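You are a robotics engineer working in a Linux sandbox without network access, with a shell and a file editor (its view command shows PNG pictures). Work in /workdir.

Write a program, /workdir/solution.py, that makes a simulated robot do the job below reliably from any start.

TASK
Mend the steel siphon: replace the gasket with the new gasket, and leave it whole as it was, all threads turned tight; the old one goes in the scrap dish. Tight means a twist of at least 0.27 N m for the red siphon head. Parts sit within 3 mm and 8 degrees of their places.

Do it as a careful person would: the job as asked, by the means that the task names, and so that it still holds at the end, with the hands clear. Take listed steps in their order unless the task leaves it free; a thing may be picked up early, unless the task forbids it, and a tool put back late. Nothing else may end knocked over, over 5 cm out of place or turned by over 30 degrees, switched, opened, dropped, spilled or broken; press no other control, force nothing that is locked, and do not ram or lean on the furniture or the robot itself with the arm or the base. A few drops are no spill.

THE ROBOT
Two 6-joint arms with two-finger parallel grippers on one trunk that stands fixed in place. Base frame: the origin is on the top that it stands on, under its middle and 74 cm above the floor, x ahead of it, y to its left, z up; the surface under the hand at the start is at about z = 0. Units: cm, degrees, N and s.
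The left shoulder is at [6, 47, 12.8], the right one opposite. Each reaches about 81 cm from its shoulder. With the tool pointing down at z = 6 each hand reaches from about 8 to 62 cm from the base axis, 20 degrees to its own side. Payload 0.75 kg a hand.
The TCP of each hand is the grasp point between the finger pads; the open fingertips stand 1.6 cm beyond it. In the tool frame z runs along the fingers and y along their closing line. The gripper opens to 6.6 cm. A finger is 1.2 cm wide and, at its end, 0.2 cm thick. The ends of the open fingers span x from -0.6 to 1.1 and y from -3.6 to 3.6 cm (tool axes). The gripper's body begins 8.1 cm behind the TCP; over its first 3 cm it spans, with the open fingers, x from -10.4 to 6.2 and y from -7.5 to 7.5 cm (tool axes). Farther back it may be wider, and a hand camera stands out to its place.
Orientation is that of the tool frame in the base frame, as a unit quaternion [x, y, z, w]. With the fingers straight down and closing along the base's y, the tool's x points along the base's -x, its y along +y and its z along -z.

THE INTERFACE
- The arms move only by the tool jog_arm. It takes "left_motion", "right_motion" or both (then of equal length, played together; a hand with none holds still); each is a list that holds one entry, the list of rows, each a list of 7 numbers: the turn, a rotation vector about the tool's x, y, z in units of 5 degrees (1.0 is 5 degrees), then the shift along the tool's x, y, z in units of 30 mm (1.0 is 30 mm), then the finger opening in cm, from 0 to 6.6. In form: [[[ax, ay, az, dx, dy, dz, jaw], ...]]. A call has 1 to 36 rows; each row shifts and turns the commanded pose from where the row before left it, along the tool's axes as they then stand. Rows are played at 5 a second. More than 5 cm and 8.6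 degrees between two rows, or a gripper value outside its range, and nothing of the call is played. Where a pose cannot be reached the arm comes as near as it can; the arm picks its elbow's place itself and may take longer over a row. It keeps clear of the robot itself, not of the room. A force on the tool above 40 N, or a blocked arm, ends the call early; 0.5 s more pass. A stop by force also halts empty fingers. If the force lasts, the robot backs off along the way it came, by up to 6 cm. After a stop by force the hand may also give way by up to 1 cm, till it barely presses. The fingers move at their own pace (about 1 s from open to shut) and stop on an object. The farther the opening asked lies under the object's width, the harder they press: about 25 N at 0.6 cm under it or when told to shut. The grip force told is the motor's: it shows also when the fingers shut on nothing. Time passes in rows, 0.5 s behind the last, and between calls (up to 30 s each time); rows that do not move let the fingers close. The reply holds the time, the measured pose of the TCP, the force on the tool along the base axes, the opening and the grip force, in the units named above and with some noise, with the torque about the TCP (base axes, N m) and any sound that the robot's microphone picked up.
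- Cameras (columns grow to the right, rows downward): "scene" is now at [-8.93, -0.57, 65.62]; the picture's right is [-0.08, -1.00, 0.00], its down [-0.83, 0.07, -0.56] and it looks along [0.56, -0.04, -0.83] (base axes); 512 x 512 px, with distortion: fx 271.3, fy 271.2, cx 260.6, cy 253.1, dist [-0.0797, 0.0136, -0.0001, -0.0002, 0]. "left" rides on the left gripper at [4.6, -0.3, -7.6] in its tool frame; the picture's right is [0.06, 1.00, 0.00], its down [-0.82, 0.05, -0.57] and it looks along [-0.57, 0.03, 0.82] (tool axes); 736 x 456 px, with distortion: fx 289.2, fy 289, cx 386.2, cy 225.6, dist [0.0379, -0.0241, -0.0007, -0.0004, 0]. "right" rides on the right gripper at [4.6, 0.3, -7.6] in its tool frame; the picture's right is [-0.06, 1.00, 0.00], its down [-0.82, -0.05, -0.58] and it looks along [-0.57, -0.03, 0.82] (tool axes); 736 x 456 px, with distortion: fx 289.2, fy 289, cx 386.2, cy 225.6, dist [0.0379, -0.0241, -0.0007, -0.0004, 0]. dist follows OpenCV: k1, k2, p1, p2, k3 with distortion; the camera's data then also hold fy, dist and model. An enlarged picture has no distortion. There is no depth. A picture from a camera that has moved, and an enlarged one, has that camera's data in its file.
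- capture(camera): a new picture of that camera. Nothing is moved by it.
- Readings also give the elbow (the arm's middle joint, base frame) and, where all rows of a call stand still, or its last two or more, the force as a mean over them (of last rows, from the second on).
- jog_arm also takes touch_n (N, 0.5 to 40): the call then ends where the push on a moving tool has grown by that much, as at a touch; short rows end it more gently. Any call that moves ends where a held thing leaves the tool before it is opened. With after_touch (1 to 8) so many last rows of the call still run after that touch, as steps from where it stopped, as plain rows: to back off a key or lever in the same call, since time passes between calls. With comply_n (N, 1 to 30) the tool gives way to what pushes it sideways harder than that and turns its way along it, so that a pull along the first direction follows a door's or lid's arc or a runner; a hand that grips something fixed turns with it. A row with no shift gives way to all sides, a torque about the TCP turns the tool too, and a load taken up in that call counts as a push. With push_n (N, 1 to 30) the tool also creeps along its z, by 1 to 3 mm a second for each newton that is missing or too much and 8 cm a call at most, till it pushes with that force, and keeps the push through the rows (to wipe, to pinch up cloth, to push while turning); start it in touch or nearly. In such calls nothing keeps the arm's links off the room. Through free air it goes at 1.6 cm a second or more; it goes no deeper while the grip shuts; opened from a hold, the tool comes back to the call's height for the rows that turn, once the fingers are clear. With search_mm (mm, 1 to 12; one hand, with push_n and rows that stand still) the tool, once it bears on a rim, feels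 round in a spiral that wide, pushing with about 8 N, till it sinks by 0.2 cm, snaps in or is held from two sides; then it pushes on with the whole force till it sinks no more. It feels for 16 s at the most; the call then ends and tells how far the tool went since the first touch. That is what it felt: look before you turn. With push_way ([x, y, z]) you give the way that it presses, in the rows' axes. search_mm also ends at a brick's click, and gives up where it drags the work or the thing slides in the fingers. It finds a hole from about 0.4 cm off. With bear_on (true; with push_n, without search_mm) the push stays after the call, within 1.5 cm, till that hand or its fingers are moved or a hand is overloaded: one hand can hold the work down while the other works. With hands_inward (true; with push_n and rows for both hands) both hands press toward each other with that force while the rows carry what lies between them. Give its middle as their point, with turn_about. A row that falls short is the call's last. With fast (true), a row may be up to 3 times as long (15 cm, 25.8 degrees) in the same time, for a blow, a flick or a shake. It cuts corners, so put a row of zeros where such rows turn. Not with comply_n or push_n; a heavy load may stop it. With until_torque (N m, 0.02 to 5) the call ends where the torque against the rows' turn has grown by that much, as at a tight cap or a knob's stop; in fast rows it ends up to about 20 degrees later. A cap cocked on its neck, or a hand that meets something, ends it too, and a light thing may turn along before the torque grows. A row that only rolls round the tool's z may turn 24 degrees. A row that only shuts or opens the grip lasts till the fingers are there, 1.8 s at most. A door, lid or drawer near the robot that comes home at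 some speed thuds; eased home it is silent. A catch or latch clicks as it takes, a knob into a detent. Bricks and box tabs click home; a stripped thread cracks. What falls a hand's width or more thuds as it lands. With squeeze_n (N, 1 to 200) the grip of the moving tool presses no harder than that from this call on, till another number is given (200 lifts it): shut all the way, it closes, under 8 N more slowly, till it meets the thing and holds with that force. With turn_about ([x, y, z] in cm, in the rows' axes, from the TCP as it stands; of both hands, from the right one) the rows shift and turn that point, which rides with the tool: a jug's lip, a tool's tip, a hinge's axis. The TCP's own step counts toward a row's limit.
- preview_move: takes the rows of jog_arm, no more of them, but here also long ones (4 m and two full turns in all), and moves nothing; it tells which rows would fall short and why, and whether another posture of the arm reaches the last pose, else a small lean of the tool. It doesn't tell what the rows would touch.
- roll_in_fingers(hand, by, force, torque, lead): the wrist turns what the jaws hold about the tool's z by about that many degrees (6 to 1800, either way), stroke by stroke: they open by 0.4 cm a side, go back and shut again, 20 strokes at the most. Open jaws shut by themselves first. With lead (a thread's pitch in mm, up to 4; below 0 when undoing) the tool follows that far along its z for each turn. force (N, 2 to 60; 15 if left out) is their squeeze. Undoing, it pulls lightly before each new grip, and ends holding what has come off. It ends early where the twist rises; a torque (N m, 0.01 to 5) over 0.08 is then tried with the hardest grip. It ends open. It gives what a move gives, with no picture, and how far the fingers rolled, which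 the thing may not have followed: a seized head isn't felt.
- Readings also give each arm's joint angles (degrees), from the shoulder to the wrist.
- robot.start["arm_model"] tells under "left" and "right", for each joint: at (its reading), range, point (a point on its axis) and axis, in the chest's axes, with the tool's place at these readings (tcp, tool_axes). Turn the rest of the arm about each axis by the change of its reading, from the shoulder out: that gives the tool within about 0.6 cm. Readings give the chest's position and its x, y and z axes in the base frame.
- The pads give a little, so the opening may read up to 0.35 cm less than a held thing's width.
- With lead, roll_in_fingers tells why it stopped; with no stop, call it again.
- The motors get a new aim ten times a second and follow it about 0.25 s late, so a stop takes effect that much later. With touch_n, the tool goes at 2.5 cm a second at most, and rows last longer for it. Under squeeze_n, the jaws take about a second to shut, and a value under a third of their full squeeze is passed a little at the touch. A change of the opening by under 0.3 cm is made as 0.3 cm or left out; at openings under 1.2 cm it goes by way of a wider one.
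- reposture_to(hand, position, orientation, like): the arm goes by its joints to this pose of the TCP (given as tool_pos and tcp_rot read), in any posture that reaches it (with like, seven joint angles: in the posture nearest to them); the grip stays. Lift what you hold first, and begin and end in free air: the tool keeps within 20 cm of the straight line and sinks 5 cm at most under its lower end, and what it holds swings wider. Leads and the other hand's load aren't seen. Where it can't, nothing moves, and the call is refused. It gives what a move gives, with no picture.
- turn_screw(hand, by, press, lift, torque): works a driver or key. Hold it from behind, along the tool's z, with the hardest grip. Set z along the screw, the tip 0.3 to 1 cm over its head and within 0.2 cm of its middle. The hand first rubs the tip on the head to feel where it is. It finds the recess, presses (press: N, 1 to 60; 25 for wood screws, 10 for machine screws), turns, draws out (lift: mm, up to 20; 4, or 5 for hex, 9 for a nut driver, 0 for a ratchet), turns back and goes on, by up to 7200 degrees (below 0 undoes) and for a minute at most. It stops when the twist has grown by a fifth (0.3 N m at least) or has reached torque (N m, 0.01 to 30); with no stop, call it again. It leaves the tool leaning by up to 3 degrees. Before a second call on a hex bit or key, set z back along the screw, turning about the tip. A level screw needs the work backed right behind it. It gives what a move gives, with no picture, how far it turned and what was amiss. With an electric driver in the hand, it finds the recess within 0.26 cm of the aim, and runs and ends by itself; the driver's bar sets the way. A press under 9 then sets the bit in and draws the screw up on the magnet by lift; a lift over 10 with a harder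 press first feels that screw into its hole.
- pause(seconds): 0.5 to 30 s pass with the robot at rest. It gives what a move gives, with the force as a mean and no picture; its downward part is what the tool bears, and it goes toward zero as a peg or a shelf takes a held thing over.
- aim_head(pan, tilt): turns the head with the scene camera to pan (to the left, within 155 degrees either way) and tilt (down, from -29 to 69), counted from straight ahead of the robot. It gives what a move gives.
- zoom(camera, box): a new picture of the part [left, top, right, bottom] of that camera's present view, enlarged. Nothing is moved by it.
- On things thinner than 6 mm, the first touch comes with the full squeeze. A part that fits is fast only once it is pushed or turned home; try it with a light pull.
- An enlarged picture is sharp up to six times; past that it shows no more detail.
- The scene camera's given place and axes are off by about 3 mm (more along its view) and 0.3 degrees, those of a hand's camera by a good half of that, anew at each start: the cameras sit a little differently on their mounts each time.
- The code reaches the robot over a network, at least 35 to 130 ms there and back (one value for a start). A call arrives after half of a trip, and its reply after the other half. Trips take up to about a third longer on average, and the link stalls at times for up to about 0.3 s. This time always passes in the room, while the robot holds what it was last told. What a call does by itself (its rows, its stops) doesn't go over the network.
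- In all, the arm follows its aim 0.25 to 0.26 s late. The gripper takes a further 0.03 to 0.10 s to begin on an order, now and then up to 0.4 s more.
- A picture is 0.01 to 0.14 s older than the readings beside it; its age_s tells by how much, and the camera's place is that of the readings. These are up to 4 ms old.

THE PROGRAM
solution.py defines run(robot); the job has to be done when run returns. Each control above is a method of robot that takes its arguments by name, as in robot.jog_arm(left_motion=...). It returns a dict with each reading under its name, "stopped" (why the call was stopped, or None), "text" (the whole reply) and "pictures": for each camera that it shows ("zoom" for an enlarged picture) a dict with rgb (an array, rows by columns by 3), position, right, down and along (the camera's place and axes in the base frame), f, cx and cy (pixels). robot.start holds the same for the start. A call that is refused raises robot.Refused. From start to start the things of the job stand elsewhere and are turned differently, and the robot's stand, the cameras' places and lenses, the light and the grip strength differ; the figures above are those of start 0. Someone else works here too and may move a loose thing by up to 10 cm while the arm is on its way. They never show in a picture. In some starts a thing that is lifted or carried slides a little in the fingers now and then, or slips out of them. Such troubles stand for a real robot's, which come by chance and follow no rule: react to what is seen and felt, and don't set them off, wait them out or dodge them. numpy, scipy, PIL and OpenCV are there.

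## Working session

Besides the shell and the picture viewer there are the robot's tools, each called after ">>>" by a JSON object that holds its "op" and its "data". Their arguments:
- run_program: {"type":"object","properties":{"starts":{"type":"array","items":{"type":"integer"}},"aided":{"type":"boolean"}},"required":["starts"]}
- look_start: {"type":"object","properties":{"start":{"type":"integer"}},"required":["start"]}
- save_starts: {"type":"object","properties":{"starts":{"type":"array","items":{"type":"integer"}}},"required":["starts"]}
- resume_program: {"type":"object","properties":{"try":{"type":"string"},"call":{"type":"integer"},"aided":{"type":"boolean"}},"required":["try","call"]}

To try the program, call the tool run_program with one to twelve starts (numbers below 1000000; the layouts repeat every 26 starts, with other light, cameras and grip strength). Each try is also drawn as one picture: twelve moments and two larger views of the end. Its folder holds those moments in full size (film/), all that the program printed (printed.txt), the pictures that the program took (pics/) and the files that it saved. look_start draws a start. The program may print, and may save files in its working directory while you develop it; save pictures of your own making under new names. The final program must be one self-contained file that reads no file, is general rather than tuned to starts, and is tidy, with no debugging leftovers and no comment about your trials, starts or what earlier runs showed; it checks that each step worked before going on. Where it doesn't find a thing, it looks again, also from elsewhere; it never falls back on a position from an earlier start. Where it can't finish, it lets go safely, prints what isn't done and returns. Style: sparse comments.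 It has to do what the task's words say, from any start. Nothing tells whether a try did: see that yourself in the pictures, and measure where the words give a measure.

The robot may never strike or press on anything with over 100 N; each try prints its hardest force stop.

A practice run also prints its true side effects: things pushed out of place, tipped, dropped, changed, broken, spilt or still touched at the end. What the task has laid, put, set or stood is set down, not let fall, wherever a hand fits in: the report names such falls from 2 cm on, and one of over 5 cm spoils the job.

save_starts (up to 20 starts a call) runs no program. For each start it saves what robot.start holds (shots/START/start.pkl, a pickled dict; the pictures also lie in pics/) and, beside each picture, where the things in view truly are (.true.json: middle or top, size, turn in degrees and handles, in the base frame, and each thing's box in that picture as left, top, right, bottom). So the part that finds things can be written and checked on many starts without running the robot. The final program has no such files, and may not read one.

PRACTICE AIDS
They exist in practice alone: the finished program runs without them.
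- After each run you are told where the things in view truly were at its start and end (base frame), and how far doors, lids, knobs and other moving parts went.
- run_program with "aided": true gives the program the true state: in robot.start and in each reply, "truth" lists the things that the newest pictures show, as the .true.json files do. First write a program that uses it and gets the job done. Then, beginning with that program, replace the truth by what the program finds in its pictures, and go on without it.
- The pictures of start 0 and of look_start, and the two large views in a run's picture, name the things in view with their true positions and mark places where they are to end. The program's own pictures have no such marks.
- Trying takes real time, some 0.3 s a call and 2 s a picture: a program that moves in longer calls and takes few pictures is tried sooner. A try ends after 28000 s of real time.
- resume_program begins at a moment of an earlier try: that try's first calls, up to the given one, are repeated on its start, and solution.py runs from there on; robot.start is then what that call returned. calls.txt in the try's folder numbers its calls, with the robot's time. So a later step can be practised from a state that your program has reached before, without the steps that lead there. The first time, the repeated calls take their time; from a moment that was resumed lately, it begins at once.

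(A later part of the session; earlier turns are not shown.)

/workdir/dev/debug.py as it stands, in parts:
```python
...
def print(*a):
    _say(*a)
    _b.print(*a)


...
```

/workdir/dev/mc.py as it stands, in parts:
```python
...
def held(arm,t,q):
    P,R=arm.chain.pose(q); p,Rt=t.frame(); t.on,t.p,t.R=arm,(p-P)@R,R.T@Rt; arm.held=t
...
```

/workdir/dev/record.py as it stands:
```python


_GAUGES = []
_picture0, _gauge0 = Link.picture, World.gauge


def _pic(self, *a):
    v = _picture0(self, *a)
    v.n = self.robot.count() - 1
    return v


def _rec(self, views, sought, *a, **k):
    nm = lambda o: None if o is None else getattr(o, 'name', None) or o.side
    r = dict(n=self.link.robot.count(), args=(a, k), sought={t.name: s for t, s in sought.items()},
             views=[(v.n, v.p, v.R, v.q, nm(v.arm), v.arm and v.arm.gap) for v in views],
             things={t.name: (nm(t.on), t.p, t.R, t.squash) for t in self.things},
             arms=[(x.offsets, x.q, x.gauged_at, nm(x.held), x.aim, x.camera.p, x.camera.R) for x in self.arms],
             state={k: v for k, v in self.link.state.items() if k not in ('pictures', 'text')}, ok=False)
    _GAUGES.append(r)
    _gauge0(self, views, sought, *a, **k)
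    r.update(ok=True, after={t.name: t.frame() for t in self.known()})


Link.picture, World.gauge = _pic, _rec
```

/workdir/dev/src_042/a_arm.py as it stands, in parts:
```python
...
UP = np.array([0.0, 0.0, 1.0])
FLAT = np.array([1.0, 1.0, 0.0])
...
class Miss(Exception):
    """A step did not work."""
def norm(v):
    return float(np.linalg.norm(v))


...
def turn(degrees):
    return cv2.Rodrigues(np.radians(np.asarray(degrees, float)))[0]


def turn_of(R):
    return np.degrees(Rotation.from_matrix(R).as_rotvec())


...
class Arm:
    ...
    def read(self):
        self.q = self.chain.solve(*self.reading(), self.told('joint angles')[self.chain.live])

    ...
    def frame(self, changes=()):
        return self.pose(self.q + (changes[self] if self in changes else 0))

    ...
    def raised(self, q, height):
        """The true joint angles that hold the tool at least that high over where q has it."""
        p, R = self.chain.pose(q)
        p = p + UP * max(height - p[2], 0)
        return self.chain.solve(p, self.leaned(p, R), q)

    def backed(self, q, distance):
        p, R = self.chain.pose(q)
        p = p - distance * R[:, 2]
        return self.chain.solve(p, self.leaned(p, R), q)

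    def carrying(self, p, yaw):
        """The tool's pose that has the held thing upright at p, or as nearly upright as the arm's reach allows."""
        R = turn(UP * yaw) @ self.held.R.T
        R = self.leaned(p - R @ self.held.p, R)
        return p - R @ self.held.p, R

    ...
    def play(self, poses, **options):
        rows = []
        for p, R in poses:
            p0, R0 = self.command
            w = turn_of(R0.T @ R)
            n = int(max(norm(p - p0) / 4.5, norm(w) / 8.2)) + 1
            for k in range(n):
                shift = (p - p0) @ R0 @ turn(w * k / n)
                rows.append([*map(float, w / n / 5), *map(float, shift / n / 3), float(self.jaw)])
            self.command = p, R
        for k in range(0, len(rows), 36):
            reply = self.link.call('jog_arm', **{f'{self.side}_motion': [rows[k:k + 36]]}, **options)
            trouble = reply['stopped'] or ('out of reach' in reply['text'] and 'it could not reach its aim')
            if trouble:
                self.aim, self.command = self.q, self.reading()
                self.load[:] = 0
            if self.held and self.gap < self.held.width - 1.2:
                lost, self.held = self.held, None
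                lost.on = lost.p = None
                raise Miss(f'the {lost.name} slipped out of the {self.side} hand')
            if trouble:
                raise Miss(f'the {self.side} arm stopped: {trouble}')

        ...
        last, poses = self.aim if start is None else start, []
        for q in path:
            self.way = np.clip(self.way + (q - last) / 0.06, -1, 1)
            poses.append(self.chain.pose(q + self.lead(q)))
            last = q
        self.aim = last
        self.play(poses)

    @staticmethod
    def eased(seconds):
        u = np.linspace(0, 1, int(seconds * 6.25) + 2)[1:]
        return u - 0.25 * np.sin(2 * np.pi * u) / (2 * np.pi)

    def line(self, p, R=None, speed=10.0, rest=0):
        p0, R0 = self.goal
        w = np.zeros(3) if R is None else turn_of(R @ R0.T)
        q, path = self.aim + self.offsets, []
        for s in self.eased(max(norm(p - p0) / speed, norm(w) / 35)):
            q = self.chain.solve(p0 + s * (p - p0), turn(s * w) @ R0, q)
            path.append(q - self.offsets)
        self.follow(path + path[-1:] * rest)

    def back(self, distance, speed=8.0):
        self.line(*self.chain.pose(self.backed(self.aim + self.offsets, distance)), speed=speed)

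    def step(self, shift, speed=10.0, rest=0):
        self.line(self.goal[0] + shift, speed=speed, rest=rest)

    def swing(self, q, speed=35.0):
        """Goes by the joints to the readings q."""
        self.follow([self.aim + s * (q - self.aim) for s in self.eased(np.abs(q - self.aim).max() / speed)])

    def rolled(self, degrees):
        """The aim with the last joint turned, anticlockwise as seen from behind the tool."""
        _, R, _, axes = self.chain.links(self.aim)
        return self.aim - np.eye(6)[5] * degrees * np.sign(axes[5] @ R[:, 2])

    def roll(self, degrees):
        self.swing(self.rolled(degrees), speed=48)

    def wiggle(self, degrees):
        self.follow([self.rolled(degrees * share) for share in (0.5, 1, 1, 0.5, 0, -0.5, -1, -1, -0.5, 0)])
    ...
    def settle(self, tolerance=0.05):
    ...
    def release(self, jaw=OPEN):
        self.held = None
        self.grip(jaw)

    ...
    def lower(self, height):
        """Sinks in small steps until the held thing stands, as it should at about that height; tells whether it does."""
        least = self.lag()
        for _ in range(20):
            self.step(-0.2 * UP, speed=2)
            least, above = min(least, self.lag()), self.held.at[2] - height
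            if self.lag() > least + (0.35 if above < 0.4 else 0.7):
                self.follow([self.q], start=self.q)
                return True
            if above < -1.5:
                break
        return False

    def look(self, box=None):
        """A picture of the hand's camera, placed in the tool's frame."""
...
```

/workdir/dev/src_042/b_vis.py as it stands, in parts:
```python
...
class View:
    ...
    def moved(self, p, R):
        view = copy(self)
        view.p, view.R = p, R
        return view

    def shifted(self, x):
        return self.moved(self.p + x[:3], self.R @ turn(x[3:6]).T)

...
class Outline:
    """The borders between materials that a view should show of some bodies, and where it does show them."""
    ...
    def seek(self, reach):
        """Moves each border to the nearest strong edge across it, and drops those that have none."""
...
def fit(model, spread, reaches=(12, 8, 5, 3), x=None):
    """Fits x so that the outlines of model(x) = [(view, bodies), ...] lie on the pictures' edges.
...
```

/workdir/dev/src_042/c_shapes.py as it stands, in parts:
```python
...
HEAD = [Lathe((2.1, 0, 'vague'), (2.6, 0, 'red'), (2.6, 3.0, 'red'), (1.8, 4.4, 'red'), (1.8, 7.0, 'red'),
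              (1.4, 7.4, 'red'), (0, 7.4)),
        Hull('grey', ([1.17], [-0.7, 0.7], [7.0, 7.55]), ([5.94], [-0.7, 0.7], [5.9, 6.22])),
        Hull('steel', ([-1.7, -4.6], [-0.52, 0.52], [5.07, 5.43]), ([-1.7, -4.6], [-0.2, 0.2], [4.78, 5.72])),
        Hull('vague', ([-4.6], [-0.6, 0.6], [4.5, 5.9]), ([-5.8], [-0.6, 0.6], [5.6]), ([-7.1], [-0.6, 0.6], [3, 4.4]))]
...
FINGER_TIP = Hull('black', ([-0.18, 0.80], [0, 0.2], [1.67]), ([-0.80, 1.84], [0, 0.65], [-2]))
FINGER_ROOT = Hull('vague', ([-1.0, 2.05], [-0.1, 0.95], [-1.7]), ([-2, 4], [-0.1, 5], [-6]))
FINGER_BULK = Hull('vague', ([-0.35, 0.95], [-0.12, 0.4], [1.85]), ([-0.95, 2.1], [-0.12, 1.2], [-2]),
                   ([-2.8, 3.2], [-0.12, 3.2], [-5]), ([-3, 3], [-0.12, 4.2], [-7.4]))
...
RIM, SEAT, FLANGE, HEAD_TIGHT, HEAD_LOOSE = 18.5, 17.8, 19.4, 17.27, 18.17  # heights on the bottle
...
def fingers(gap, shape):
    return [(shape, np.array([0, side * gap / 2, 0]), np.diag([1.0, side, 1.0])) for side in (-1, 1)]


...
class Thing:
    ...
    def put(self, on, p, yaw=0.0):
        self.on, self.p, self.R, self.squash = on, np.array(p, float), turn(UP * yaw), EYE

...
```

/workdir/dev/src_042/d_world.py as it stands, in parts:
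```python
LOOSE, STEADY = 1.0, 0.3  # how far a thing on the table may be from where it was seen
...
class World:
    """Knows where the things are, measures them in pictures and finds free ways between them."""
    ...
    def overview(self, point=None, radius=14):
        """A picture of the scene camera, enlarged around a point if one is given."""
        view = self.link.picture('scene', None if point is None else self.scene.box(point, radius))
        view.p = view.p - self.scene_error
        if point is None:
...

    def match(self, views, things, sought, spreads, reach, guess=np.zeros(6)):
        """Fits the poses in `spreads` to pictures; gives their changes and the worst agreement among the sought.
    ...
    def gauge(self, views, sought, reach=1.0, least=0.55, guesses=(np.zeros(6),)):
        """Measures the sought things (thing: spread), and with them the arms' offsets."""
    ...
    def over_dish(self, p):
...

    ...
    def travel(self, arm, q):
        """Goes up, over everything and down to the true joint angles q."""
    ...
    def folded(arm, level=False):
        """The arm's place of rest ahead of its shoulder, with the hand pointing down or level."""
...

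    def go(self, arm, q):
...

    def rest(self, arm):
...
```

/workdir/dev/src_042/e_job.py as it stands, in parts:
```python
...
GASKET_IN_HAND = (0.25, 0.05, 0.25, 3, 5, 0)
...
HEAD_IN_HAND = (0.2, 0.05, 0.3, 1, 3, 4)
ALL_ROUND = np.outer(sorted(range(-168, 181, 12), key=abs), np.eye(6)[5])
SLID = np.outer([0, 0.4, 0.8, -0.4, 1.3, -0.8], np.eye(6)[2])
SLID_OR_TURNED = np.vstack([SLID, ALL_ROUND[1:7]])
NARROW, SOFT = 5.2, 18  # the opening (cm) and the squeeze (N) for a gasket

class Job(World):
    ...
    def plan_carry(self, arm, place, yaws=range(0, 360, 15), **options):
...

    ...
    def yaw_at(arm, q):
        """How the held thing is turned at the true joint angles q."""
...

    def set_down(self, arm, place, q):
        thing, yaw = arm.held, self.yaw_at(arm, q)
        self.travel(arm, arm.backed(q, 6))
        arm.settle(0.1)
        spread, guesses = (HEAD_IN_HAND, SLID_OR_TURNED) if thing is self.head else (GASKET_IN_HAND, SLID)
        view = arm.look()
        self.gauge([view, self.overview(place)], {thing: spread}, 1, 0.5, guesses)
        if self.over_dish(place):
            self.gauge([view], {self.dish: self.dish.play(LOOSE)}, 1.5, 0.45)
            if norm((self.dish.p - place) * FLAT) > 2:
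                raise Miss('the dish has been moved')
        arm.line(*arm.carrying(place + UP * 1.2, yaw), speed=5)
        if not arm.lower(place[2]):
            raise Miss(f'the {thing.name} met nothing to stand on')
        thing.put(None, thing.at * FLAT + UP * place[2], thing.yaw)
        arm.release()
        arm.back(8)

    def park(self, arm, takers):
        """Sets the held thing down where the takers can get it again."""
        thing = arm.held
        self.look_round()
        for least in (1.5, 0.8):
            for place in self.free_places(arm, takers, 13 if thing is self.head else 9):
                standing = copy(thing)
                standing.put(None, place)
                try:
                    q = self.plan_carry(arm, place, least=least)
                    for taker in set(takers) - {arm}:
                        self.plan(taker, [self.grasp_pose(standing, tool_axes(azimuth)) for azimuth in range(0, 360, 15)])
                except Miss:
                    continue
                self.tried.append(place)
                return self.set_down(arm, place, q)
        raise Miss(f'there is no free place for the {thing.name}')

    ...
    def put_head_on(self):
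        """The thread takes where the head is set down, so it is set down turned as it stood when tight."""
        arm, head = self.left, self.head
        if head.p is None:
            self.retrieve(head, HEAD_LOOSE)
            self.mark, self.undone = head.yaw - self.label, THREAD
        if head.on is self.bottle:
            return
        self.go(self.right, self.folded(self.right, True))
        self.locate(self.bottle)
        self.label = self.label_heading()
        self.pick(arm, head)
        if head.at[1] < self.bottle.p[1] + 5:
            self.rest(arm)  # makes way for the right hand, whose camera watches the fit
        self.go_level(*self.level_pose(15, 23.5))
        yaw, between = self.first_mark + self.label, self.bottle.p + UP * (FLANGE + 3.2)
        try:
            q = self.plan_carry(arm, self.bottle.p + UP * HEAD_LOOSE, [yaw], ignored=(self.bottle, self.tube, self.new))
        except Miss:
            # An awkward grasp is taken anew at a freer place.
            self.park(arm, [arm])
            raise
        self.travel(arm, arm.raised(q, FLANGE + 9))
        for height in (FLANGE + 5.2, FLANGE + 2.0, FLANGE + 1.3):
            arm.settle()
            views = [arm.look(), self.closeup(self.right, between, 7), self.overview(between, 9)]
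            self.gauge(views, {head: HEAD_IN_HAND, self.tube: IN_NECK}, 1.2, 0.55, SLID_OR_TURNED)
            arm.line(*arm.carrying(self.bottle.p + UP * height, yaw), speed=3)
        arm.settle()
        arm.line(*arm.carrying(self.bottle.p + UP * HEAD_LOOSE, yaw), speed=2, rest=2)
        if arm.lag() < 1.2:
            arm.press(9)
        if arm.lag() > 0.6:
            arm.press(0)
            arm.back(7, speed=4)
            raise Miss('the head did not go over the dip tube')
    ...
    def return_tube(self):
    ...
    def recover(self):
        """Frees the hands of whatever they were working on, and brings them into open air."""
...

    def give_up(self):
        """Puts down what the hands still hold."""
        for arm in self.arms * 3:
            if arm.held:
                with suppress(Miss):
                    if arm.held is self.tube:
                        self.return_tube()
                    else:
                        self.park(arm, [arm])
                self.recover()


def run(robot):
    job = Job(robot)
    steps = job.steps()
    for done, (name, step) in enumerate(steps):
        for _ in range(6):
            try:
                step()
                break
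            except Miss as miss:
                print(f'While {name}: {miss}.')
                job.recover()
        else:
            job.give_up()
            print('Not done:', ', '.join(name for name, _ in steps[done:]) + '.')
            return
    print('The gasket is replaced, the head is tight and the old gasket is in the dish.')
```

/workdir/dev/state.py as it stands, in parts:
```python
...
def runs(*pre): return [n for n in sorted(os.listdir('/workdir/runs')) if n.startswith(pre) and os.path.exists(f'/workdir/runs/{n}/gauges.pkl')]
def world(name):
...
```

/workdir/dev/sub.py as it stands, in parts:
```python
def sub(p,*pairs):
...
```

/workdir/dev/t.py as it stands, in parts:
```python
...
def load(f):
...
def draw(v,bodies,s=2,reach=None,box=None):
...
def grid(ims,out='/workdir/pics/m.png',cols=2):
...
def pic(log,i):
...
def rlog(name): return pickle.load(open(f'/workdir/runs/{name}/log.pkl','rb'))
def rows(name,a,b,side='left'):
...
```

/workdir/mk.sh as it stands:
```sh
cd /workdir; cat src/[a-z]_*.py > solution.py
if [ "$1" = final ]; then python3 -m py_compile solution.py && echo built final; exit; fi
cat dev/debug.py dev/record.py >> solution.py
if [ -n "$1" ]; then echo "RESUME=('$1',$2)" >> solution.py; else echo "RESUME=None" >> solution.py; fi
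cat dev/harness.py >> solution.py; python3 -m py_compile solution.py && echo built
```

View /workdir/pics/m.png

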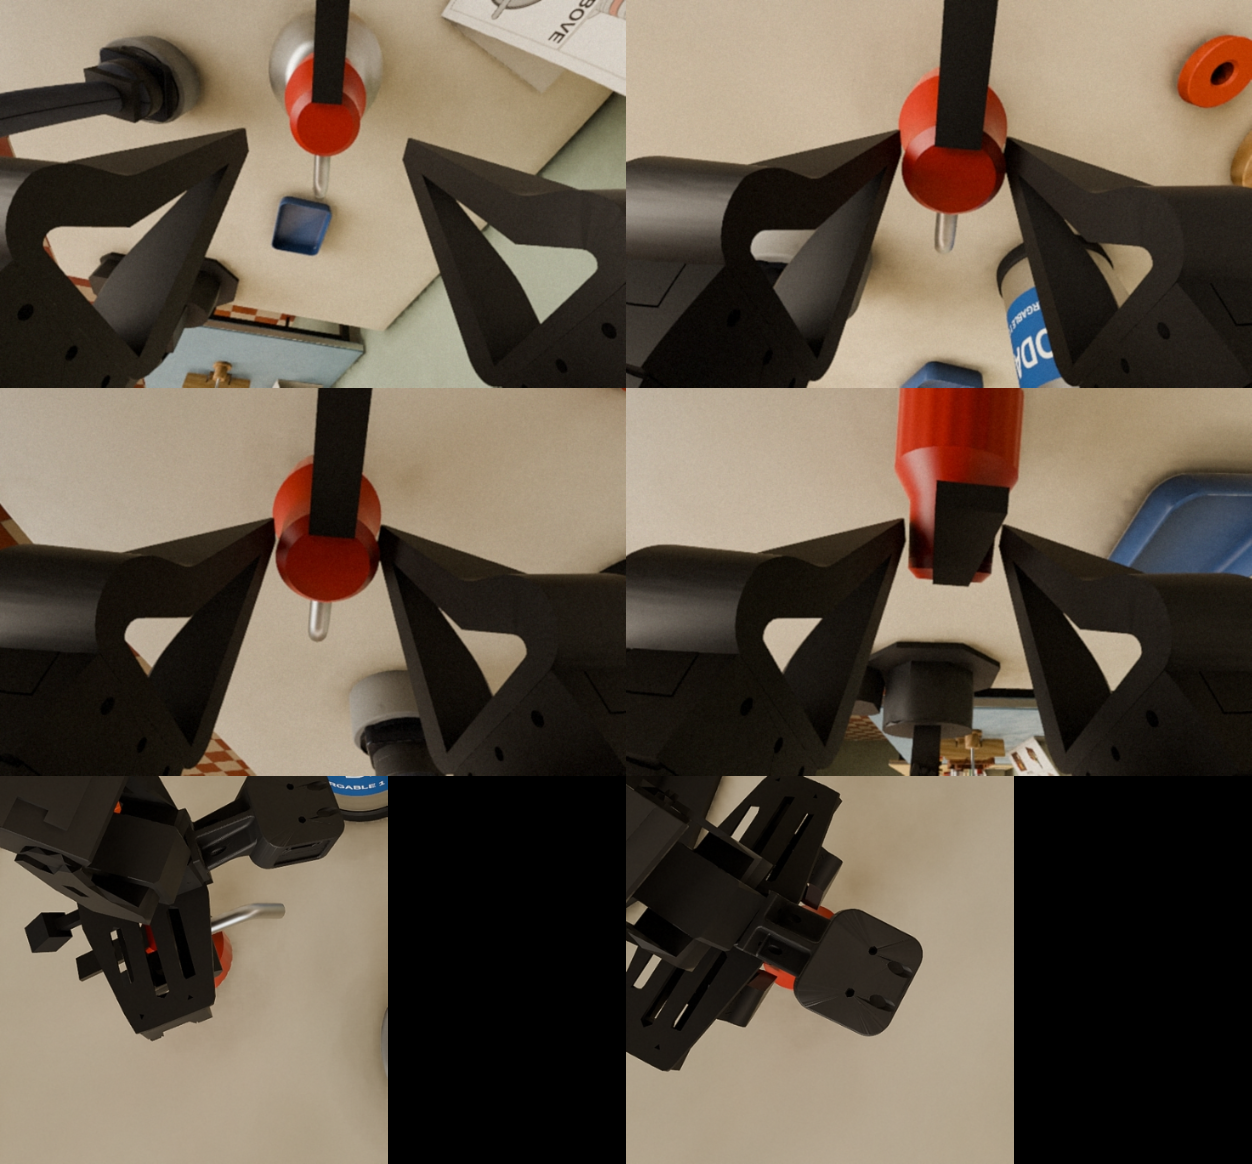

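```bash
cd /workdir; export OMP_NUM_THREADS=1; cat > /tmp/f102.py <<'EOF'
exec(open('/workdir/dev/t.py').read())
d='/workdir/runs/042_start102/pics/'
print(sorted(f for f in __import__('os').listdir(d) if f.endswith('left.png'))[:4])
v0=load(d+'000_left'); 
st=pickle.load(open('/workdir/shots/0/start.pkl','rb'))
class Rb: Refused=KeyError; start=st
j=Job(Rb); mount=j.left.mount
first=load(d+sorted(f for f in __import__('os').listdir(d) if f.endswith('left.png'))[1]).moved(mount.p,mount.R)
tips=fingers(6.6,FINGER_TIP)+fingers(6.6,FINGER_ROOT)
x,a,w=fit(lambda x:[(first.shifted(x),tips)],[0.2]*6,(24,12,6,3)); cam=first.shifted(x); print(x,a,w)
ims=[]
for n in ('213','226','242','255','269','281','295','309','322'):
    v=load(d+n+'_left').moved(cam.p,cam.R)
    gap=max(np.arange(3,5.4,0.1),key=lambda g:(lambda o:-len(o.uv) and len(o.seek(1).uv))(Outline(v,fingers(g,FINGER_TIP))))
    v.cover=(copy(v),fingers(gap,FINGER_BULK)); best=(0,)
    for dz in (0,1,2,3,4):
        for tilt in (0,-20,20,-45,45,-70,70):
            R0=turn([0,tilt,0])@turn([0,180,0]); p0=np.array([0,0,dz+2.8])
            p0=turn([0,tilt,0])@p0
            m=lambda x:[(v,[(s,p0+x[:3],turn(x[3:])@R0) for s in HEAD])]
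            x,a,w=fit(m,[0.5,0.05,0.6,1,8,4],(20,12,8,5,3)); s=a.sum()/max(w.sum(),14)
            if s>best[0]: best=(s,p0+x[:3],turn_of(turn(x[3:])@R0@turn([0,-180,0])),m(x)[0][1])
    print(n,'gap',round(gap,1),round(best[0],2),best[1],best[2]); ims.append(draw(v,best[3],1,box=(200,0,570,330)))
grid(ims,cols=3)
EOF
python3 /tmp/f102.py; grep -h "head\[" runs/03[4679]*/debug.txt | grep -v "head\[0 0 " | awk -F'head\\[' '{split($2,a,/[] ]/); if (a[3]>0.5||a[3]<-0.5||a[5]>5||a[5]<-5) print $0}' | cut -c1-170 | head -20
```

```text
['000_left.png', '002_left.png', '016_left.png', '024_left.png']
[ 0.06  0.13 -0.3   0.04 -0.04 -0.15] [29 29  0  0] [29 29  0  0]
213 gap 4.4 0.49 [ 0.   -0.02  6.54] [ 0.24 -1.71 -2.51]
226 gap 4.4 0.53 [ 0.   -0.04  6.54] [ 0.61 -1.49 -3.38]
242 gap 4.4 0.56 [ 0.02 -0.03  6.56] [ 0.58 -1.09 -3.53]
255 gap 4.4 0.51 [ 0.02 -0.02  6.56] [ 0.29 -1.43 -2.38]
269 gap 4.4 0.52 [ 0.03 -0.03  6.56] [ 0.52 -1.09 -2.47]
281 gap 4.3 0.6 [ 0.02 -0.04  6.8 ] [ 0.68 -1.62 -3.71]
295 gap 4.3 0.52 [ 0.05 -0.03  6.82] [ 0.42 -1.21 -1.94]
309 gap 4.3 0.53 [ 0.06 -0.03  6.83] [ 0.56 -1.03 -2.08]
322 gap 4.1 0.7 [4.44 0.07 5.24] [-1.38 50.89 -0.74]
label -176 465 gauge 0.84 bottle[-.03 -.02 0 0 0 0] left[-.14 .01 .11 .20 -.13 .12] right[.39 -.44 .81 1.01 .95 -.27] head[.21 .01 -.07 -.22 7.98 .23] dip[0 .01 -.02 0 0 
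```

```bash
cd /workdir; export OMP_NUM_THREADS=1; cp pics/m.png pics/m1.png; python3 - <<'EOF'
exec(open('dev/t.py').read())
st,log=rlog('037_start82'); print(log[268][2]['stopped'])
st,log=rlog('030_start5'); print([(k,r['stopped'],r['right_finger_gap']) for k,(n,kw,r) in enumerate(log) if not isinstance(r,str) and r.get('stopped')])
G=pickle.load(open('runs/039_start94/gauges.pkl','rb')); st,log=rlog('039_start94')
g=[g for g in G if g['things']['head'][0]=='left'][0]; print(g['things']['head'][1],g['state']['left_finger_gap'])
a=np.array(Image.open('pics/m1.png'))[:330,:370]
grid([a,pic(log,g['views'][0][0]).rgb[:330,200:570],load('runs/042_start102/pics/202_zoom').rgb[:330,70:440]],cols=3)
EOF
```

```text
stopped in row 9 (left hand): the held thing left the tool; the commanded pose is now the measured one
[(581, 'stopped in row 10 (right hand): the held thing left the tool; the commanded pose is now the measured one', 0.0)]
[0.19 0.   2.91] 5.13
```

View /workdir/pics/m.png

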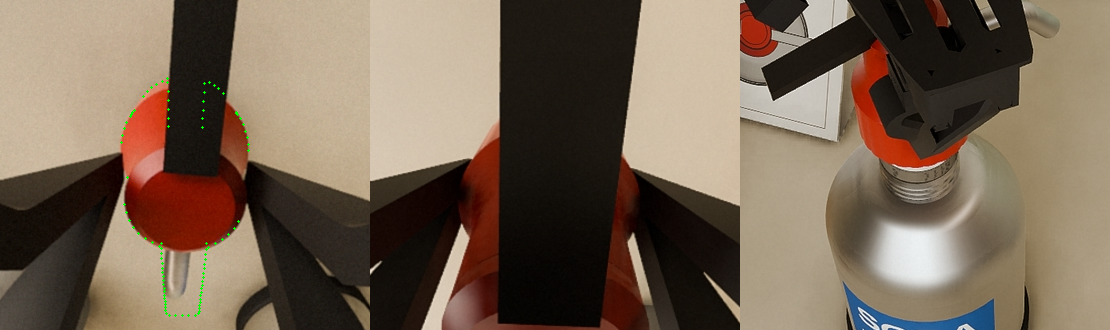

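```bash
cd /workdir; export OMP_NUM_THREADS=1; python3 - <<'EOF'
import sys; sys.path.insert(0,'dev')
from sub import sub
sub('src/a_arm.py',('''self.gap < self.held.width - 1.2:''','''self.gap < self.held.width / 2:'''))
sub('src/e_job.py',
('''SLID_OR_TURNED = np.vstack([SLID, ALL_ROUND[1:7]])
''','''HANGING = [[4.5 * np.sin(a), 0, slide + 4.5 * np.cos(a) - 4.5, 0, np.degrees(a), 0]
           for slide, a in ((2.2, 0), (3, 0), (3.8, 0), (3.5, 0.4), (3.5, -0.4), (3.5, 0.8), (3.5, -0.8))]
SLID_OR_TURNED = np.vstack([SLID, ALL_ROUND[1:7], HANGING])
'''))
EOF
cat > /tmp/g102.py <<'EOF'
exec(open('/workdir/dev/state.py').read())
from multiprocessing import Pool
def one(name):
    j,log,G,restore=world(name); out=[]
    gs=[g for g in G if g['things']['head'][0]=='left' and 'head' in g['sought']]
    for g in gs[:3]:
        restore(g); views=[]
        for n,p,R,q,side,gap in g['views']:
            v=pic(log,n).moved(p,R)
            if side: v.arm=getattr(j,side); v.q=q; v.cover=(copy(v),fingers(gap,FINGER_BULK))
            views.append(v)
        sought={t:g['sought'][t.name] for k in g['sought'] for t in j.things if t.name==k}
        sc=[]; m=j.match
        def mm(*a):
            r=World.match(j,*a); sc.append(r[1]); return r[0],min(r[1],0.5)
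        j.match=mm
        j.gauge(views,sought,g['args'][0][0],0,np.vstack([SLID[:3],HANGING])); del j.match
        out.append(f'{max(sc[:3]):.2f}/{max(sc[3:]):.2f}')
    return name[-3:]+' '+' '.join(out)
with Pool(4) as p: print(' | '.join(p.map(one,runs('039'))))
EOF
time python3 /tmp/g102.py
```

```text
t82 0.90/0.56 0.65/0.50 0.90/0.29 | t84 0.89/0.47 0.82/0.31 0.84/0.25 | t85 0.84/0.50 0.81/0.23 0.84/0.27 | t86 0.85/0.45 0.86/0.65 0.88/0.27 | t87 0.84/0.53 0.82/0.66 0.76/0.27 | t88 0.81/0.57 0.85/0.32 0.85/0.28 | t89 0.81/0.60 0.83/0.25 0.83/0.27 | t90 0.85/0.51 0.82/0.24 0.82/0.27 | t91 0.86/0.52 0.85/0.60 0.80/0.55 | t92 0.90/0.51 0.88/0.22 0.87/0.35 | t93 0.88/0.43 0.89/0.28 0.89/0.25 | t94 0.89/0.33 0.87/0.41 0.84/0.37
real	4m23.104s
user	8m25.233s
sys	0m2.408s
```

```bash
cd /workdir; export OMP_NUM_THREADS=1; python3 - <<'EOF'
import sys; sys.path.insert(0,'dev')
from sub import sub
sub('src/a_arm.py',('''        for _ in range(20):
            self.step(-0.2''','''        for _ in range(40):
            self.step(-0.2'''))
sub('src/e_job.py',
(('''HANGING = [[''','''NARROW, SOFT'''),'''HANGING = [[4.5 * np.sin(swing), 0, slide + 4.5 * np.cos(swing) - 4.5, 0, np.degrees(swing), 0]
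           for slide, swing in ((2.2, 0), (3, 0), (3.8, 0), (3.5, 0.4), (3.5, -0.4), (3.5, 0.8), (3.5, -0.8))]
HEAD_SHIFTED = np.vstack([SLID, ALL_ROUND[1:7], HANGING])  # the ways in which the head may move in the fingers
'''),
(('''    def set_down(self''','''    def park(self'''),'''    @staticmethod
    def check_upright(thing):
        if thing.frame()[1][2, 2] < 0.92:
            raise Miss(f'the {thing.name} has swung in the fingers')

    def set_down(self, arm, place, q, by_sight=True):
        thing, yaw = arm.held, self.yaw_at(arm, q)
        self.travel(arm, arm.backed(q, 6))
        arm.settle(0.1)
        if by_sight:
            spread, guesses = (HEAD_IN_HAND, HEAD_SHIFTED) if thing is self.head else (GASKET_IN_HAND, SLID)
            view = arm.look()
            self.gauge([view, self.overview(place)], {thing: spread}, 1, 0.5, guesses)
            self.check_upright(thing)
            if self.over_dish(place):
                self.gauge([view], {self.dish: self.dish.play(LOOSE)}, 1.5, 0.45)
                if norm((self.dish.p - place) * FLAT) > 2:
                    raise Miss('the dish has been moved')
            arm.line(*arm.carrying(place + UP * 1.2, yaw), speed=5)
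        if not arm.lower(place[2]):
            raise Miss(f'the {thing.name} met nothing to stand on')
        thing.put(None, thing.at * FLAT + UP * place[2], thing.yaw)
        arm.release()
        arm.back(8)

'''),
('''    def park(self, arm, takers):''','''    def park(self, arm, takers, by_sight=True):'''),
('''return self.set_down(arm, place, q)''','''return self.set_down(arm, place, q, by_sight)'''),
('''        self.go(self.right, self.folded(self.right, True))
''','''        self.go(self.right, self.folded(self.right, True))
        if arm.held:
            # A grasp that has failed once is taken anew at a freer place.
            self.park(arm, [arm])
            self.rest(arm)
'''),
(('''        try:
            q = self.plan_carry(arm, self.bottle.p + UP * HEAD_LOOSE''','''        self.travel(arm, arm.raised(q, FLANGE + 9))'''),
'''        q = self.plan_carry(arm, self.bottle.p + UP * HEAD_LOOSE, [yaw], ignored=(self.bottle, self.tube, self.new))
'''),
('''1.2, 0.55, SLID_OR_TURNED)
''','''1.2, 0.55, HEAD_SHIFTED)
            self.check_upright(head)
'''),
(('''    def give_up(self):''','''def run(robot):'''),'''    def give_up(self):
        """Puts down what the hands still hold, in the end by feel alone."""
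        for by_sight in (True, True, False, False):
            for arm in self.arms:
                if arm.held:
                    with suppress(Miss):
                        if arm.held is self.tube:
                            self.return_tube()
                        else:
                            self.park(arm, [arm], by_sight)
                    self.recover()


'''))
EOF
grep -n "SLID_OR" src/*.py; ./mk.sh; bash dev/mocks.sh 0.1 | grep -v "^The gasket" | cut -c1-100; for k in 5 6 7 8; do python3 dev/mock.py 3 0.35 $k 2>&1 | tail -2 | cut -c1-110; done
```

```text
built
clock 662 jogs 359 [None, None]
clock 647 jogs 359 [None, None]
clock 658 jogs 361 [None, None]
clock 890 jogs 487 [None, None]
clock 751 jogs 407 [None, None]
clock 767 jogs 426 [None, None]
Not done: finding the parts, taking the head off, lifting the dip tube out, taking the old gasket ou
clock 266 jogs 180 [None, None]
Not done: taking the head off, lifting the dip tube out, taking the old gasket out, fitting the new gasket, pu
clock 223 jogs 108 [None, None]
Not done: taking the head off, lifting the dip tube out, taking the old gasket out, fitting the new gasket, pu
clock 275 jogs 141 [None, None]
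Not done: taking the head off, lifting the dip tube out, taking the old gasket out, fitting the new gasket, pu
clock 302 jogs 148 [None, None]
Not done: taking the head off, lifting the dip tube out, taking the old gasket out, fitting the new gasket, pu
clock 280 jogs 143 [None, None]
```

```bash
cd /workdir; export OMP_NUM_THREADS=1; python3 - <<'EOF'
exec(open('dev/state.py').read())
L=collections.defaultdict(list)
for name in runs('031','032','034','036','037','039'):
    for g in pickle.load(open(f'runs/{name}/gauges.pkl','rb')):
        if not g['ok']: continue
        for t in ('head','old gasket','new gasket'):
            if t in g['sought'] and g['things'][t][0] in ('left','right'):
                L[t,'dip tube' in g['sought']].append((round(np.degrees(np.arccos(min(1,g['after'][t][1][2,2])))),name[1:3]+name[9:]))
for k,v in L.items(): print(k,len(v),sorted(v)[-5:])
EOF
```

```text
('head', False) 72 [(1, '3990'), (1, '3991'), (1, '3992'), (1, '3993'), (2, '3114')]
('old gasket', False) 139 [(10, '3668'), (11, '3127'), (12, '3240'), (14, '3114'), (15, '3666')]
('new gasket', False) 140 [(6, '3658'), (8, '3449'), (9, '3232'), (10, '3984'), (15, '3658')]
('head', True) 210 [(5, '3232'), (5, '3432'), (5, '3444'), (5, '3658'), (8, '3439')]
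```

>>> {"op": "run_program", "data": {"starts": [102,107,108,109,110,111,112,113,114,115,116,117]}}

```text
start 102: the program ran to its end; ended at 916 s after 645 calls; force stops 0; side effects: none; picture: runs/043_start102/film.png
truly, at the start (base frame, cm): new gasket middle [14.5, 28.5, 0.8], turned 126.0 degrees; red siphon head middle [20.6, 9.5, 21.1], turned -90.0 degrees; scrap dish top [25.5, -19.9, 0.4], turned -86.0 degrees; steel siphon bottle middle [20.6, 10.0, 9.3], turned -90.0 degrees; tube stand middle [25.6, 30.0, 3.8], turned -90.0 degrees; leaflet middle [45.0, 38.0, 13.3], turned -99.0 degrees; scrap dish middle [25.5, -19.9, 1.3], turned -86.0 degrees
truly, at the end (base frame, cm): red siphon head middle [20.7, 9.7, 21.1], turned -95.0 degrees; gasket middle [25.5, -20.2, 1.2], turned -135.0 degrees; scrap dish top [25.5, -19.9, 0.4], turned -86.0 degrees; leaflet middle [45.0, 38.0, 13.3], turned -99.0 degrees; tube stand middle [25.6, 30.0, 3.8], turned -90.0 degrees; scrap dish middle [25.5, -19.9, 1.3], turned -86.0 degrees
The gasket is replaced, the head is tight and the old gasket is in the dish.

start 107: the program ran to its end; ended at 934 s after 661 calls; force stops 0; side effects: none; picture: runs/043_start107/film.png
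truly, at the start (base frame, cm): new gasket middle [4.9, 20.2, 0.8], turned -54.0 degrees; red siphon head middle [20.6, 9.5, 21.1], turned -90.0 degrees; scrap dish top [20.2, -22.3, 0.4], turned -89.0 degrees; steel siphon bottle middle [20.6, 10.0, 9.3], turned -90.0 degrees; tube stand middle [25.6, 30.0, 3.8], turned -90.0 degrees; leaflet middle [45.9, 32.8, 13.3], turned -100.0 degrees; scrap dish middle [20.2, -22.3, 1.3], turned -89.0 degrees
truly, at the end (base frame, cm): red siphon head middle [20.4, 9.5, 21.1], turned -92.0 degrees; gasket middle [20.4, -22.6, 1.2], turned -135.0 degrees; scrap dish top [20.2, -22.3, 0.4], turned -89.0 degrees; leaflet middle [45.9, 32.8, 13.3], turned -100.0 degrees; tube stand middle [25.6, 30.0, 3.8], turned -90.0 degrees; scrap dish middle [20.2, -22.3, 1.3], turned -89.0 degrees
The gasket is replaced, the head is tight and the old gasket is in the dish.

start 108: the program ran to its end; ended at 940 s after 690 calls; force stops 0; side effects: none; picture: runs/043_start108/film.png
truly, at the start (base frame, cm): new gasket middle [29.9, 18.2, 0.8], turned -175.0 degrees; red siphon head middle [20.6, 9.5, 21.1], turned -90.0 degrees; scrap dish top [20.6, -22.8, 0.4], turned -107.0 degrees; tube stand middle [25.6, 30.0, 3.8], turned -90.0 degrees; leaflet middle [46.7, 43.7, 13.3], turned -92.0 degrees; steel siphon bottle middle [20.6, 10.0, 9.3], turned -90.0 degrees; scrap dish middle [20.6, -22.8, 1.3], turned -107.0 degrees
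truly, at the end (base frame, cm): red siphon head middle [20.6, 10.1, 21.1], turned -84.0 degrees; gasket middle [20.3, -22.9, 1.2], turned -180.0 degrees; scrap dish top [20.6, -22.8, 0.4], turned -107.0 degrees; leaflet middle [46.7, 43.7, 13.3], turned -92.0 degrees; tube stand middle [25.6, 30.0, 3.8], turned -90.0 degrees; scrap dish middle [20.6, -22.8, 1.3], turned -107.0 degrees
While fitting the new gasket: the new gasket did not show as expected.
The gasket is replaced, the head is tight and the old gasket is in the dish.

start 109: the program ran to its end; ended at 885 s after 625 calls; force stops 0; side effects: none; picture: runs/043_start109/film.png
truly, at the start (base frame, cm): new gasket middle [9.5, 18.8, 0.8], turned 98.0 degrees; red siphon head middle [20.6, 9.5, 21.1], turned -90.0 degrees; scrap dish top [16.2, -15.1, 0.4], turned -66.0 degrees; tube stand middle [25.6, 30.0, 3.8], turned -90.0 degrees; leaflet middle [42.3, 50.6, 13.3], turned -90.0 degrees; steel siphon bottle middle [20.6, 10.0, 9.3], turned -90.0 degrees
truly, at the end (base frame, cm): red siphon head middle [20.6, 9.8, 21.1], turned -85.0 degrees; gasket middle [16.3, -15.1, 1.2], turned 75.0 degrees; scrap dish top [16.2, -15.0, 0.4], turned -66.0 degrees; leaflet middle [42.3, 50.6, 13.3], turned -90.0 degrees; tube stand middle [25.6, 30.0, 3.8], turned -90.0 degrees
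The gasket is replaced, the head is tight and the old gasket is in the dish.

start 110: the program ran to its end; ended at 943 s after 674 calls; force stops 0; side effects: none; picture: runs/043_start110/film.png
truly, at the start (base frame, cm): new gasket middle [10.8, 1.3, 0.8], turned 77.0 degrees; red siphon head middle [20.6, -0.5, 21.1], turned -90.0 degrees; scrap dish top [0.1, -16.2, 0.4], turned -92.0 degrees; leaflet middle [45.3, 31.0, 13.3], turned -100.0 degrees; steel siphon bottle middle [20.6, 0.0, 9.3], turned -90.0 degrees; tube stand middle [25.6, 20.0, 3.8], turned -90.0 degrees
truly, at the end (base frame, cm): red siphon head middle [20.4, -0.3, 21.1], turned -89.0 degrees; gasket middle [-0.3, -16.5, 1.2], turned -116.0 degrees; scrap dish top [0.1, -16.2, 0.4], turned -92.0 degrees; leaflet middle [45.3, 31.0, 13.3], turned -100.0 degrees; tube stand middle [25.6, 20.0, 3.8], turned -90.0 degrees
The gasket is replaced, the head is tight and the old gasket is in the dish.

start 111: the program ran to its end; ended at 877 s after 621 calls; force stops 0; side effects: none; picture: runs/043_start111/film.png
truly, at the start (base frame, cm): new gasket middle [21.5, 21.3, 0.8], turned 50.0 degrees; red siphon head middle [25.6, 9.5, 21.1], turned -90.0 degrees; scrap dish top [22.3, -11.4, 0.4], turned -124.0 degrees; tube stand middle [30.6, 30.0, 3.8], turned -90.0 degrees; steel siphon bottle middle [25.6, 10.0, 9.3], turned -90.0 degrees; leaflet middle [49.4, 49.3, 13.3], turned -86.0 degrees
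truly, at the end (base frame, cm): red siphon head middle [26.1, 10.4, 21.1], turned -77.0 degrees; gasket middle [22.7, -11.3, 1.2], turned -92.0 degrees; scrap dish top [22.3, -11.4, 0.4], turned -124.0 degrees; leaflet middle [49.4, 49.3, 13.3], turned -86.0 degrees; tube stand middle [30.6, 30.0, 3.8], turned -90.0 degrees
The gasket is replaced, the head is tight and the old gasket is in the dish.

start 112: the program ran to its end; ended at 963 s after 700 calls; force stops 0; side effects: none; picture: runs/043_start112/film.png
truly, at the start (base frame, cm): new gasket middle [24.8, 36.4, 0.8], turned -150.0 degrees; red siphon head middle [25.6, 4.5, 21.1], turned -90.0 degrees; scrap dish top [21.3, -14.0, 0.4], turned -71.0 degrees; tube stand middle [30.6, 25.0, 3.8], turned -90.0 degrees; steel siphon bottle middle [25.6, 5.0, 9.3], turned -90.0 degrees; leaflet middle [50.9, 40.4, 13.3], turned -81.0 degrees
truly, at the end (base frame, cm): red siphon head middle [25.8, 4.7, 21.1], turned -88.0 degrees; gasket middle [21.6, -14.1, 1.2], turned -139.0 degrees; scrap dish top [21.4, -13.9, 0.4], turned -71.0 degrees; leaflet middle [50.9, 40.4, 13.3], turned -81.0 degrees; tube stand middle [30.6, 25.0, 3.8], turned -90.0 degrees
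The gasket is replaced, the head is tight and the old gasket is in the dish.

start 113: the program ran to its end; ended at 967 s after 669 calls; force stops 0; side effects: none; picture: runs/043_start113/film.png
truly, at the start (base frame, cm): new gasket middle [14.3, 20.9, 0.8], turned 16.0 degrees; red siphon head middle [30.6, 9.5, 21.1], turned -90.0 degrees; scrap dish top [11.9, -12.7, 0.4], turned -76.0 degrees; tube stand middle [35.6, 30.0, 3.8], turned -90.0 degrees; steel siphon bottle middle [30.6, 10.0, 9.3], turned -90.0 degrees; leaflet middle [54.7, 48.6, 13.3], turned -83.0 degrees
truly, at the end (base frame, cm): red siphon head middle [30.5, 9.6, 21.1], turned -89.0 degrees; gasket middle [11.9, -12.6, 1.2], turned 152.0 degrees; scrap dish top [11.9, -12.6, 0.4], turned -76.0 degrees; leaflet middle [54.7, 48.6, 13.3], turned -83.0 degrees; tube stand middle [35.6, 30.0, 3.8], turned -90.0 degrees
While putting the head on: the head did not show as expected.
The gasket is replaced, the head is tight and the old gasket is in the dish.

start 114: the program ran to its end; ended at 951 s after 648 calls; force stops 0; side effects: none; picture: runs/043_start114/film.png
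truly, at the start (base frame, cm): new gasket middle [10.0, 25.7, 0.8], turned 48.0 degrees; red siphon head middle [30.6, 9.5, 21.1], turned -90.0 degrees; scrap dish top [23.2, -5.6, 0.4], turned -74.0 degrees; steel siphon bottle middle [30.6, 10.0, 9.3], turned -90.0 degrees; tube stand middle [35.6, 30.0, 3.8], turned -90.0 degrees
truly, at the end (base frame, cm): red siphon head middle [30.5, 9.2, 21.1], turned -90.0 degrees; gasket middle [23.2, -5.9, 1.2], turned -78.0 degrees; scrap dish top [23.2, -5.6, 0.4], turned -74.0 degrees; leaflet middle [55.4, 46.6, 13.3], turned -96.0 degrees; tube stand middle [35.6, 30.0, 3.8], turned -90.0 degrees
The gasket is replaced, the head is tight and the old gasket is in the dish.

start 115: the program ran to its end; ended at 903 s after 689 calls; force stops 0; side effects: none; picture: runs/043_start115/film.png
truly, at the start (base frame, cm): new gasket middle [14.1, 22.3, 0.8], turned 47.0 degrees; red siphon head middle [30.6, 9.5, 21.1], turned -90.0 degrees; scrap dish top [26.3, -6.2, 0.4], turned -109.0 degrees; steel siphon bottle middle [30.6, 10.0, 9.3], turned -90.0 degrees; tube stand middle [35.6, 30.0, 3.8], turned -90.0 degrees; scrap dish middle [26.3, -6.2, 1.3], turned -109.0 degrees
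truly, at the end (base frame, cm): red siphon head middle [30.6, 9.7, 21.1], turned -88.0 degrees; gasket middle [26.6, -6.4, 1.2], turned -74.0 degrees; scrap dish top [26.3, -6.2, 0.4], turned -109.0 degrees; leaflet middle [54.6, 51.5, 13.3], turned -91.0 degrees; tube stand middle [35.6, 30.0, 3.8], turned -90.0 degrees
The gasket is replaced, the head is tight and the old gasket is in the dish.

start 116: the program ran to its end; ended at 1000 s after 694 calls; force stops 0; side effects: none; picture: runs/043_start116/film.png
truly, at the start (base frame, cm): new gasket middle [18.8, 15.5, 0.8], turned -143.0 degrees; red siphon head middle [20.6, 4.5, 21.1], turned -90.0 degrees; scrap dish top [7.0, -21.4, 0.4], turned -102.0 degrees; steel siphon bottle middle [20.6, 5.0, 9.3], turned -90.0 degrees; tube stand middle [25.6, 25.0, 3.8], turned -90.0 degrees; leaflet middle [43.2, 38.6, 13.3], turned -85.0 degrees
truly, at the end (base frame, cm): red siphon head middle [20.5, 4.7, 21.1], turned -95.0 degrees; gasket middle [7.4, -21.8, 1.2], turned 149.0 degrees; scrap dish top [7.0, -21.4, 0.4], turned -102.0 degrees; leaflet middle [43.2, 38.6, 13.3], turned -85.0 degrees; tube stand middle [25.6, 25.0, 3.8], turned -90.0 degrees
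The gasket is replaced, the head is tight and the old gasket is in the dish.

start 117: the program ran to its end; ended at 928 s after 634 calls; force stops 0; side effects: none; picture: runs/043_start117/film.png
truly, at the start (base frame, cm): new gasket middle [20.0, 22.1, 0.8], turned 65.0 degrees; red siphon head middle [30.6, 9.5, 21.1], turned -90.0 degrees; scrap dish top [18.8, -10.5, 0.4], turned -99.0 degrees; steel siphon bottle middle [30.6, 10.0, 9.3], turned -90.0 degrees; tube stand middle [35.6, 30.0, 3.8], turned -90.0 degrees; leaflet middle [57.7, 38.5, 13.3], turned -83.0 degrees
truly, at the end (base frame, cm): red siphon head middle [30.5, 10.0, 21.1], turned -81.0 degrees; gasket middle [18.9, -10.5, 1.2], turned -160.0 degrees; scrap dish top [18.9, -10.4, 0.4], turned -99.0 degrees; tube stand middle [35.6, 30.0, 3.8], turned -90.0 degrees; leaflet middle [57.7, 38.5, 13.3], turned -83.0 degrees
The gasket is replaced, the head is tight and the old gasket is in the dish.
```

```bash
cd /workdir; export OMP_NUM_THREADS=1; sed -n '/STEP taking the head/,/STEP lifting/p' runs/043_start102/debug.txt | tail -9 | cut -c1-190; python3 - <<'EOF'
exec(open('dev/state.py').read())
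# in-hand height of the head at its first gauge, and what the lift-off felt like
out=[]
for name in runs('034','036','037','039','043'):
    G=pickle.load(open(f'runs/{name}/gauges.pkl','rb'))
    gs=[g for g in G if g['things']['head'][0]=='left' and 'head' in g['sought']]
    if not gs: continue
    lines={int(l.split(' gauge')[0].split()[-1]):l for l in open(f'runs/{name}/debug.txt') if ' gauge' in l}
    z=[g['things']['head'][1][2]+float(lines[g['n']].split('head[')[1].split()[2]) for g in gs[:2]]
    out.append((round(max(z),1),name[1:3]+'_'+name.split('start')[1],np.round(z,1),gs[0]['state']['left_finger_gap']))
print(len(out),sorted(out,key=lambda o:o[0])[-8:])
G=pickle.load(open('runs/043_start102/gauges.pkl','rb')); n=[g for g in G if g['things']['head'][0]=='left'][0]['n']
rows('043_start102',n-24,n)
EOF
```

```text
135 gauge 1.0 bottle[.02 -.01 0 0 0 0] left[.01 0 0 -.07 0 -.01] head[0 0 .02 0 0 -.57]
label -181 undone 1020 143 shut head 4.99 27.7 err [-.02 -.04 -.05] [-.09 -.06 .07]
145 turn 75 undone 1095 M -0.3 err [-.06 .04 .12] 4.97
154 gauge 0.99 bottle[-.01 .04 0 0 0 0] left[0 -.05 -.04 -.07 -.03 -.02] head[0 0 0 0 0 -.09]
label -181 undone 1095 162 shut head 5.13 28.1 err [0 0 -.05] [-.11 0 -.14]
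164 turn 15 undone 1110 M -0.13 err [-.06 -.07 -.06] 5.13
169 plan left [ 3.11 17.83  2.66] [ 95.   2. 130.   0.  49.  35.] tilt 0 0.1s
178 gauge 0.88 bottle[.01 .06 0 0 0 0] left[-.10 .14 -.12 .05 .66 -.31] head[-.10 -.02 .03 .38 -.20 4.38]
193 STEP lifting the dip tube out 284 13:31:46
60 [(np.float64(2.9), '36_70', array([2.9, 2.6]), 5.13), (np.float64(2.9), '39_82', array([2.8, 2.9]), 5.15), (np.float64(2.9), '39_92', array([2.9, 2.7]), 5.13), (np.float64(3.0), '39_90', array([3. , 2.6]), 5.12), (np.float64(3.0), '43_114', array([2.8, 3. ]), 5.13), (np.float64(3.1), '34_49', array([3.1, 2.8]), 5.07), (np.float64(3.1), '37_77', array([2.8, 3.1]), 5.13), (np.float64(3.1), '39_86', array([2.8, 3.1]), 5.15)]
155 4 rot [0 0 1] sh [ 0.3 -0.2  2.6] gap 6.57 F [3.1, -9.0, 3.4] Mz -0.05 p [21.16, 9.22, 26.43] 
156 6 rot [0 0 1] sh [-0.1 -0.3  5.8] gap 6.57 F [1.5, -7.5, 1.7] Mz -0.01 p [21.09, 9.33, 20.82] 
157 1 rot [0 0 0] sh [-0.2  0.2 -0.2] gap 6.57 F [-0.5, -1.3, 0.3] Mz 0.05 p [21.24, 9.28, 20.88] 
158 1 rot [0 1 0] sh [-0.1 -0.1  0.5] gap 6.57 F [-2.1, 5.5, -3.5] Mz 0.0 p [21.22, 9.3, 20.9] 
159 1 rot [0 0 0] sh [ 0.1 -0.1  0.3] gap 6.57 F [0.2, -0.4, 1.5] Mz 0.02 p [21.22, 9.24, 20.89] 
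160 1 rot [0 0 0] sh [ 0.3 -0.  -0.1] gap 6.57 F [-0.4, -2.9, 2.0] Mz 0.0 p [21.18, 9.36, 20.82] 
161 2 rot [0 0 0] sh [0. 0. 0.] gap 5.13 F [-1.1, 0.6, 0.7] Mz 0.06 p [21.07, 9.37, 20.72] 
162 1 rot [ 0 -1  0] sh [-0.2  0.1 -0.8] gap 5.13 F [-1.9, 4.0, -4.9] Mz 0.03 p [21.08, 9.34, 20.98] 
163 2 rot [  0   0 -15] sh [-0.  0. -0.] gap 5.13 F [-0.4, 1.2, -2.5] Mz -0.13 p [21.12, 9.3, 21.1] 
164 5 rot [0 0 0] sh [-0.   0.  -0.9] gap 5.13 F [-0.7, 3.1, -5.2] Mz -0.09 p [21.12, 9.33, 21.83] 
165 5 rot [0 1 0] sh [-0.1  0.  -1. ] gap 5.13 F [-2.4, 7.3, -5.3] Mz 0.05 p [21.2, 9.3, 23.32] 
167 11 rot [ 0  0 -1] sh [-0.   0.3 -6.9] gap 5.13 F [-4.2, 8.3, -8.1] Mz 0.09 p [21.11, 9.31, 30.28] 
169 1 rot [0 0 0] sh [ 0.   0.  -0.3] gap 5.13 F [-2.9, 6.5, -6.2] Mz -0.1 p [21.12, 9.36, 30.62] 
170 6 rot [ 1 -1  1] sh [ 15.7 -11.4  -1.1] gap 5.11 F [-0.2, -6.7, 3.1] Mz -0.07 p [3.82, 17.4, 30.76] 
171 14 rot [0 1 3] sh [ 0.6 -1.1 22.8] gap 5.11 F [1.3, -0.1, 1.1] Mz 0.01 p [3.52, 17.52, 8.45] 
172 1 rot [ 0 -1  0] sh [-0.3  0.1 -0.6] gap 5.11 F [-1.8, -4.1, -2.7] Mz 0.06 p [3.59, 17.55, 8.37] 
173 1 rot [ 0 -1  0] sh [-0.3 -0.1 -0.3] gap 5.11 F [-0.9, 0.6, -5.0] Mz -0.05 p [3.76, 17.55, 8.38] 
174 1 rot [0 0 0] sh [ 0.1 -0.1 -0. ] gap 5.11 F [-1.7, 1.7, -3.8] Mz 0.05 p [3.59, 17.46, 8.59] 
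175 1 rot [-1  0  0] sh [0.3 0.3 0.3] gap 5.11 F [-1.8, -6.0, -0.9] Mz 0.06 p [3.73, 17.45, 8.55] 
```

```bash
cd /workdir; ./mk.sh 043_start102 168; sed -n 173,175p runs/042_start102/calls.txt
```

```text
built
173 252.9 s zoom
174 256.1 s jog_arm
175 256.3 s capture
```

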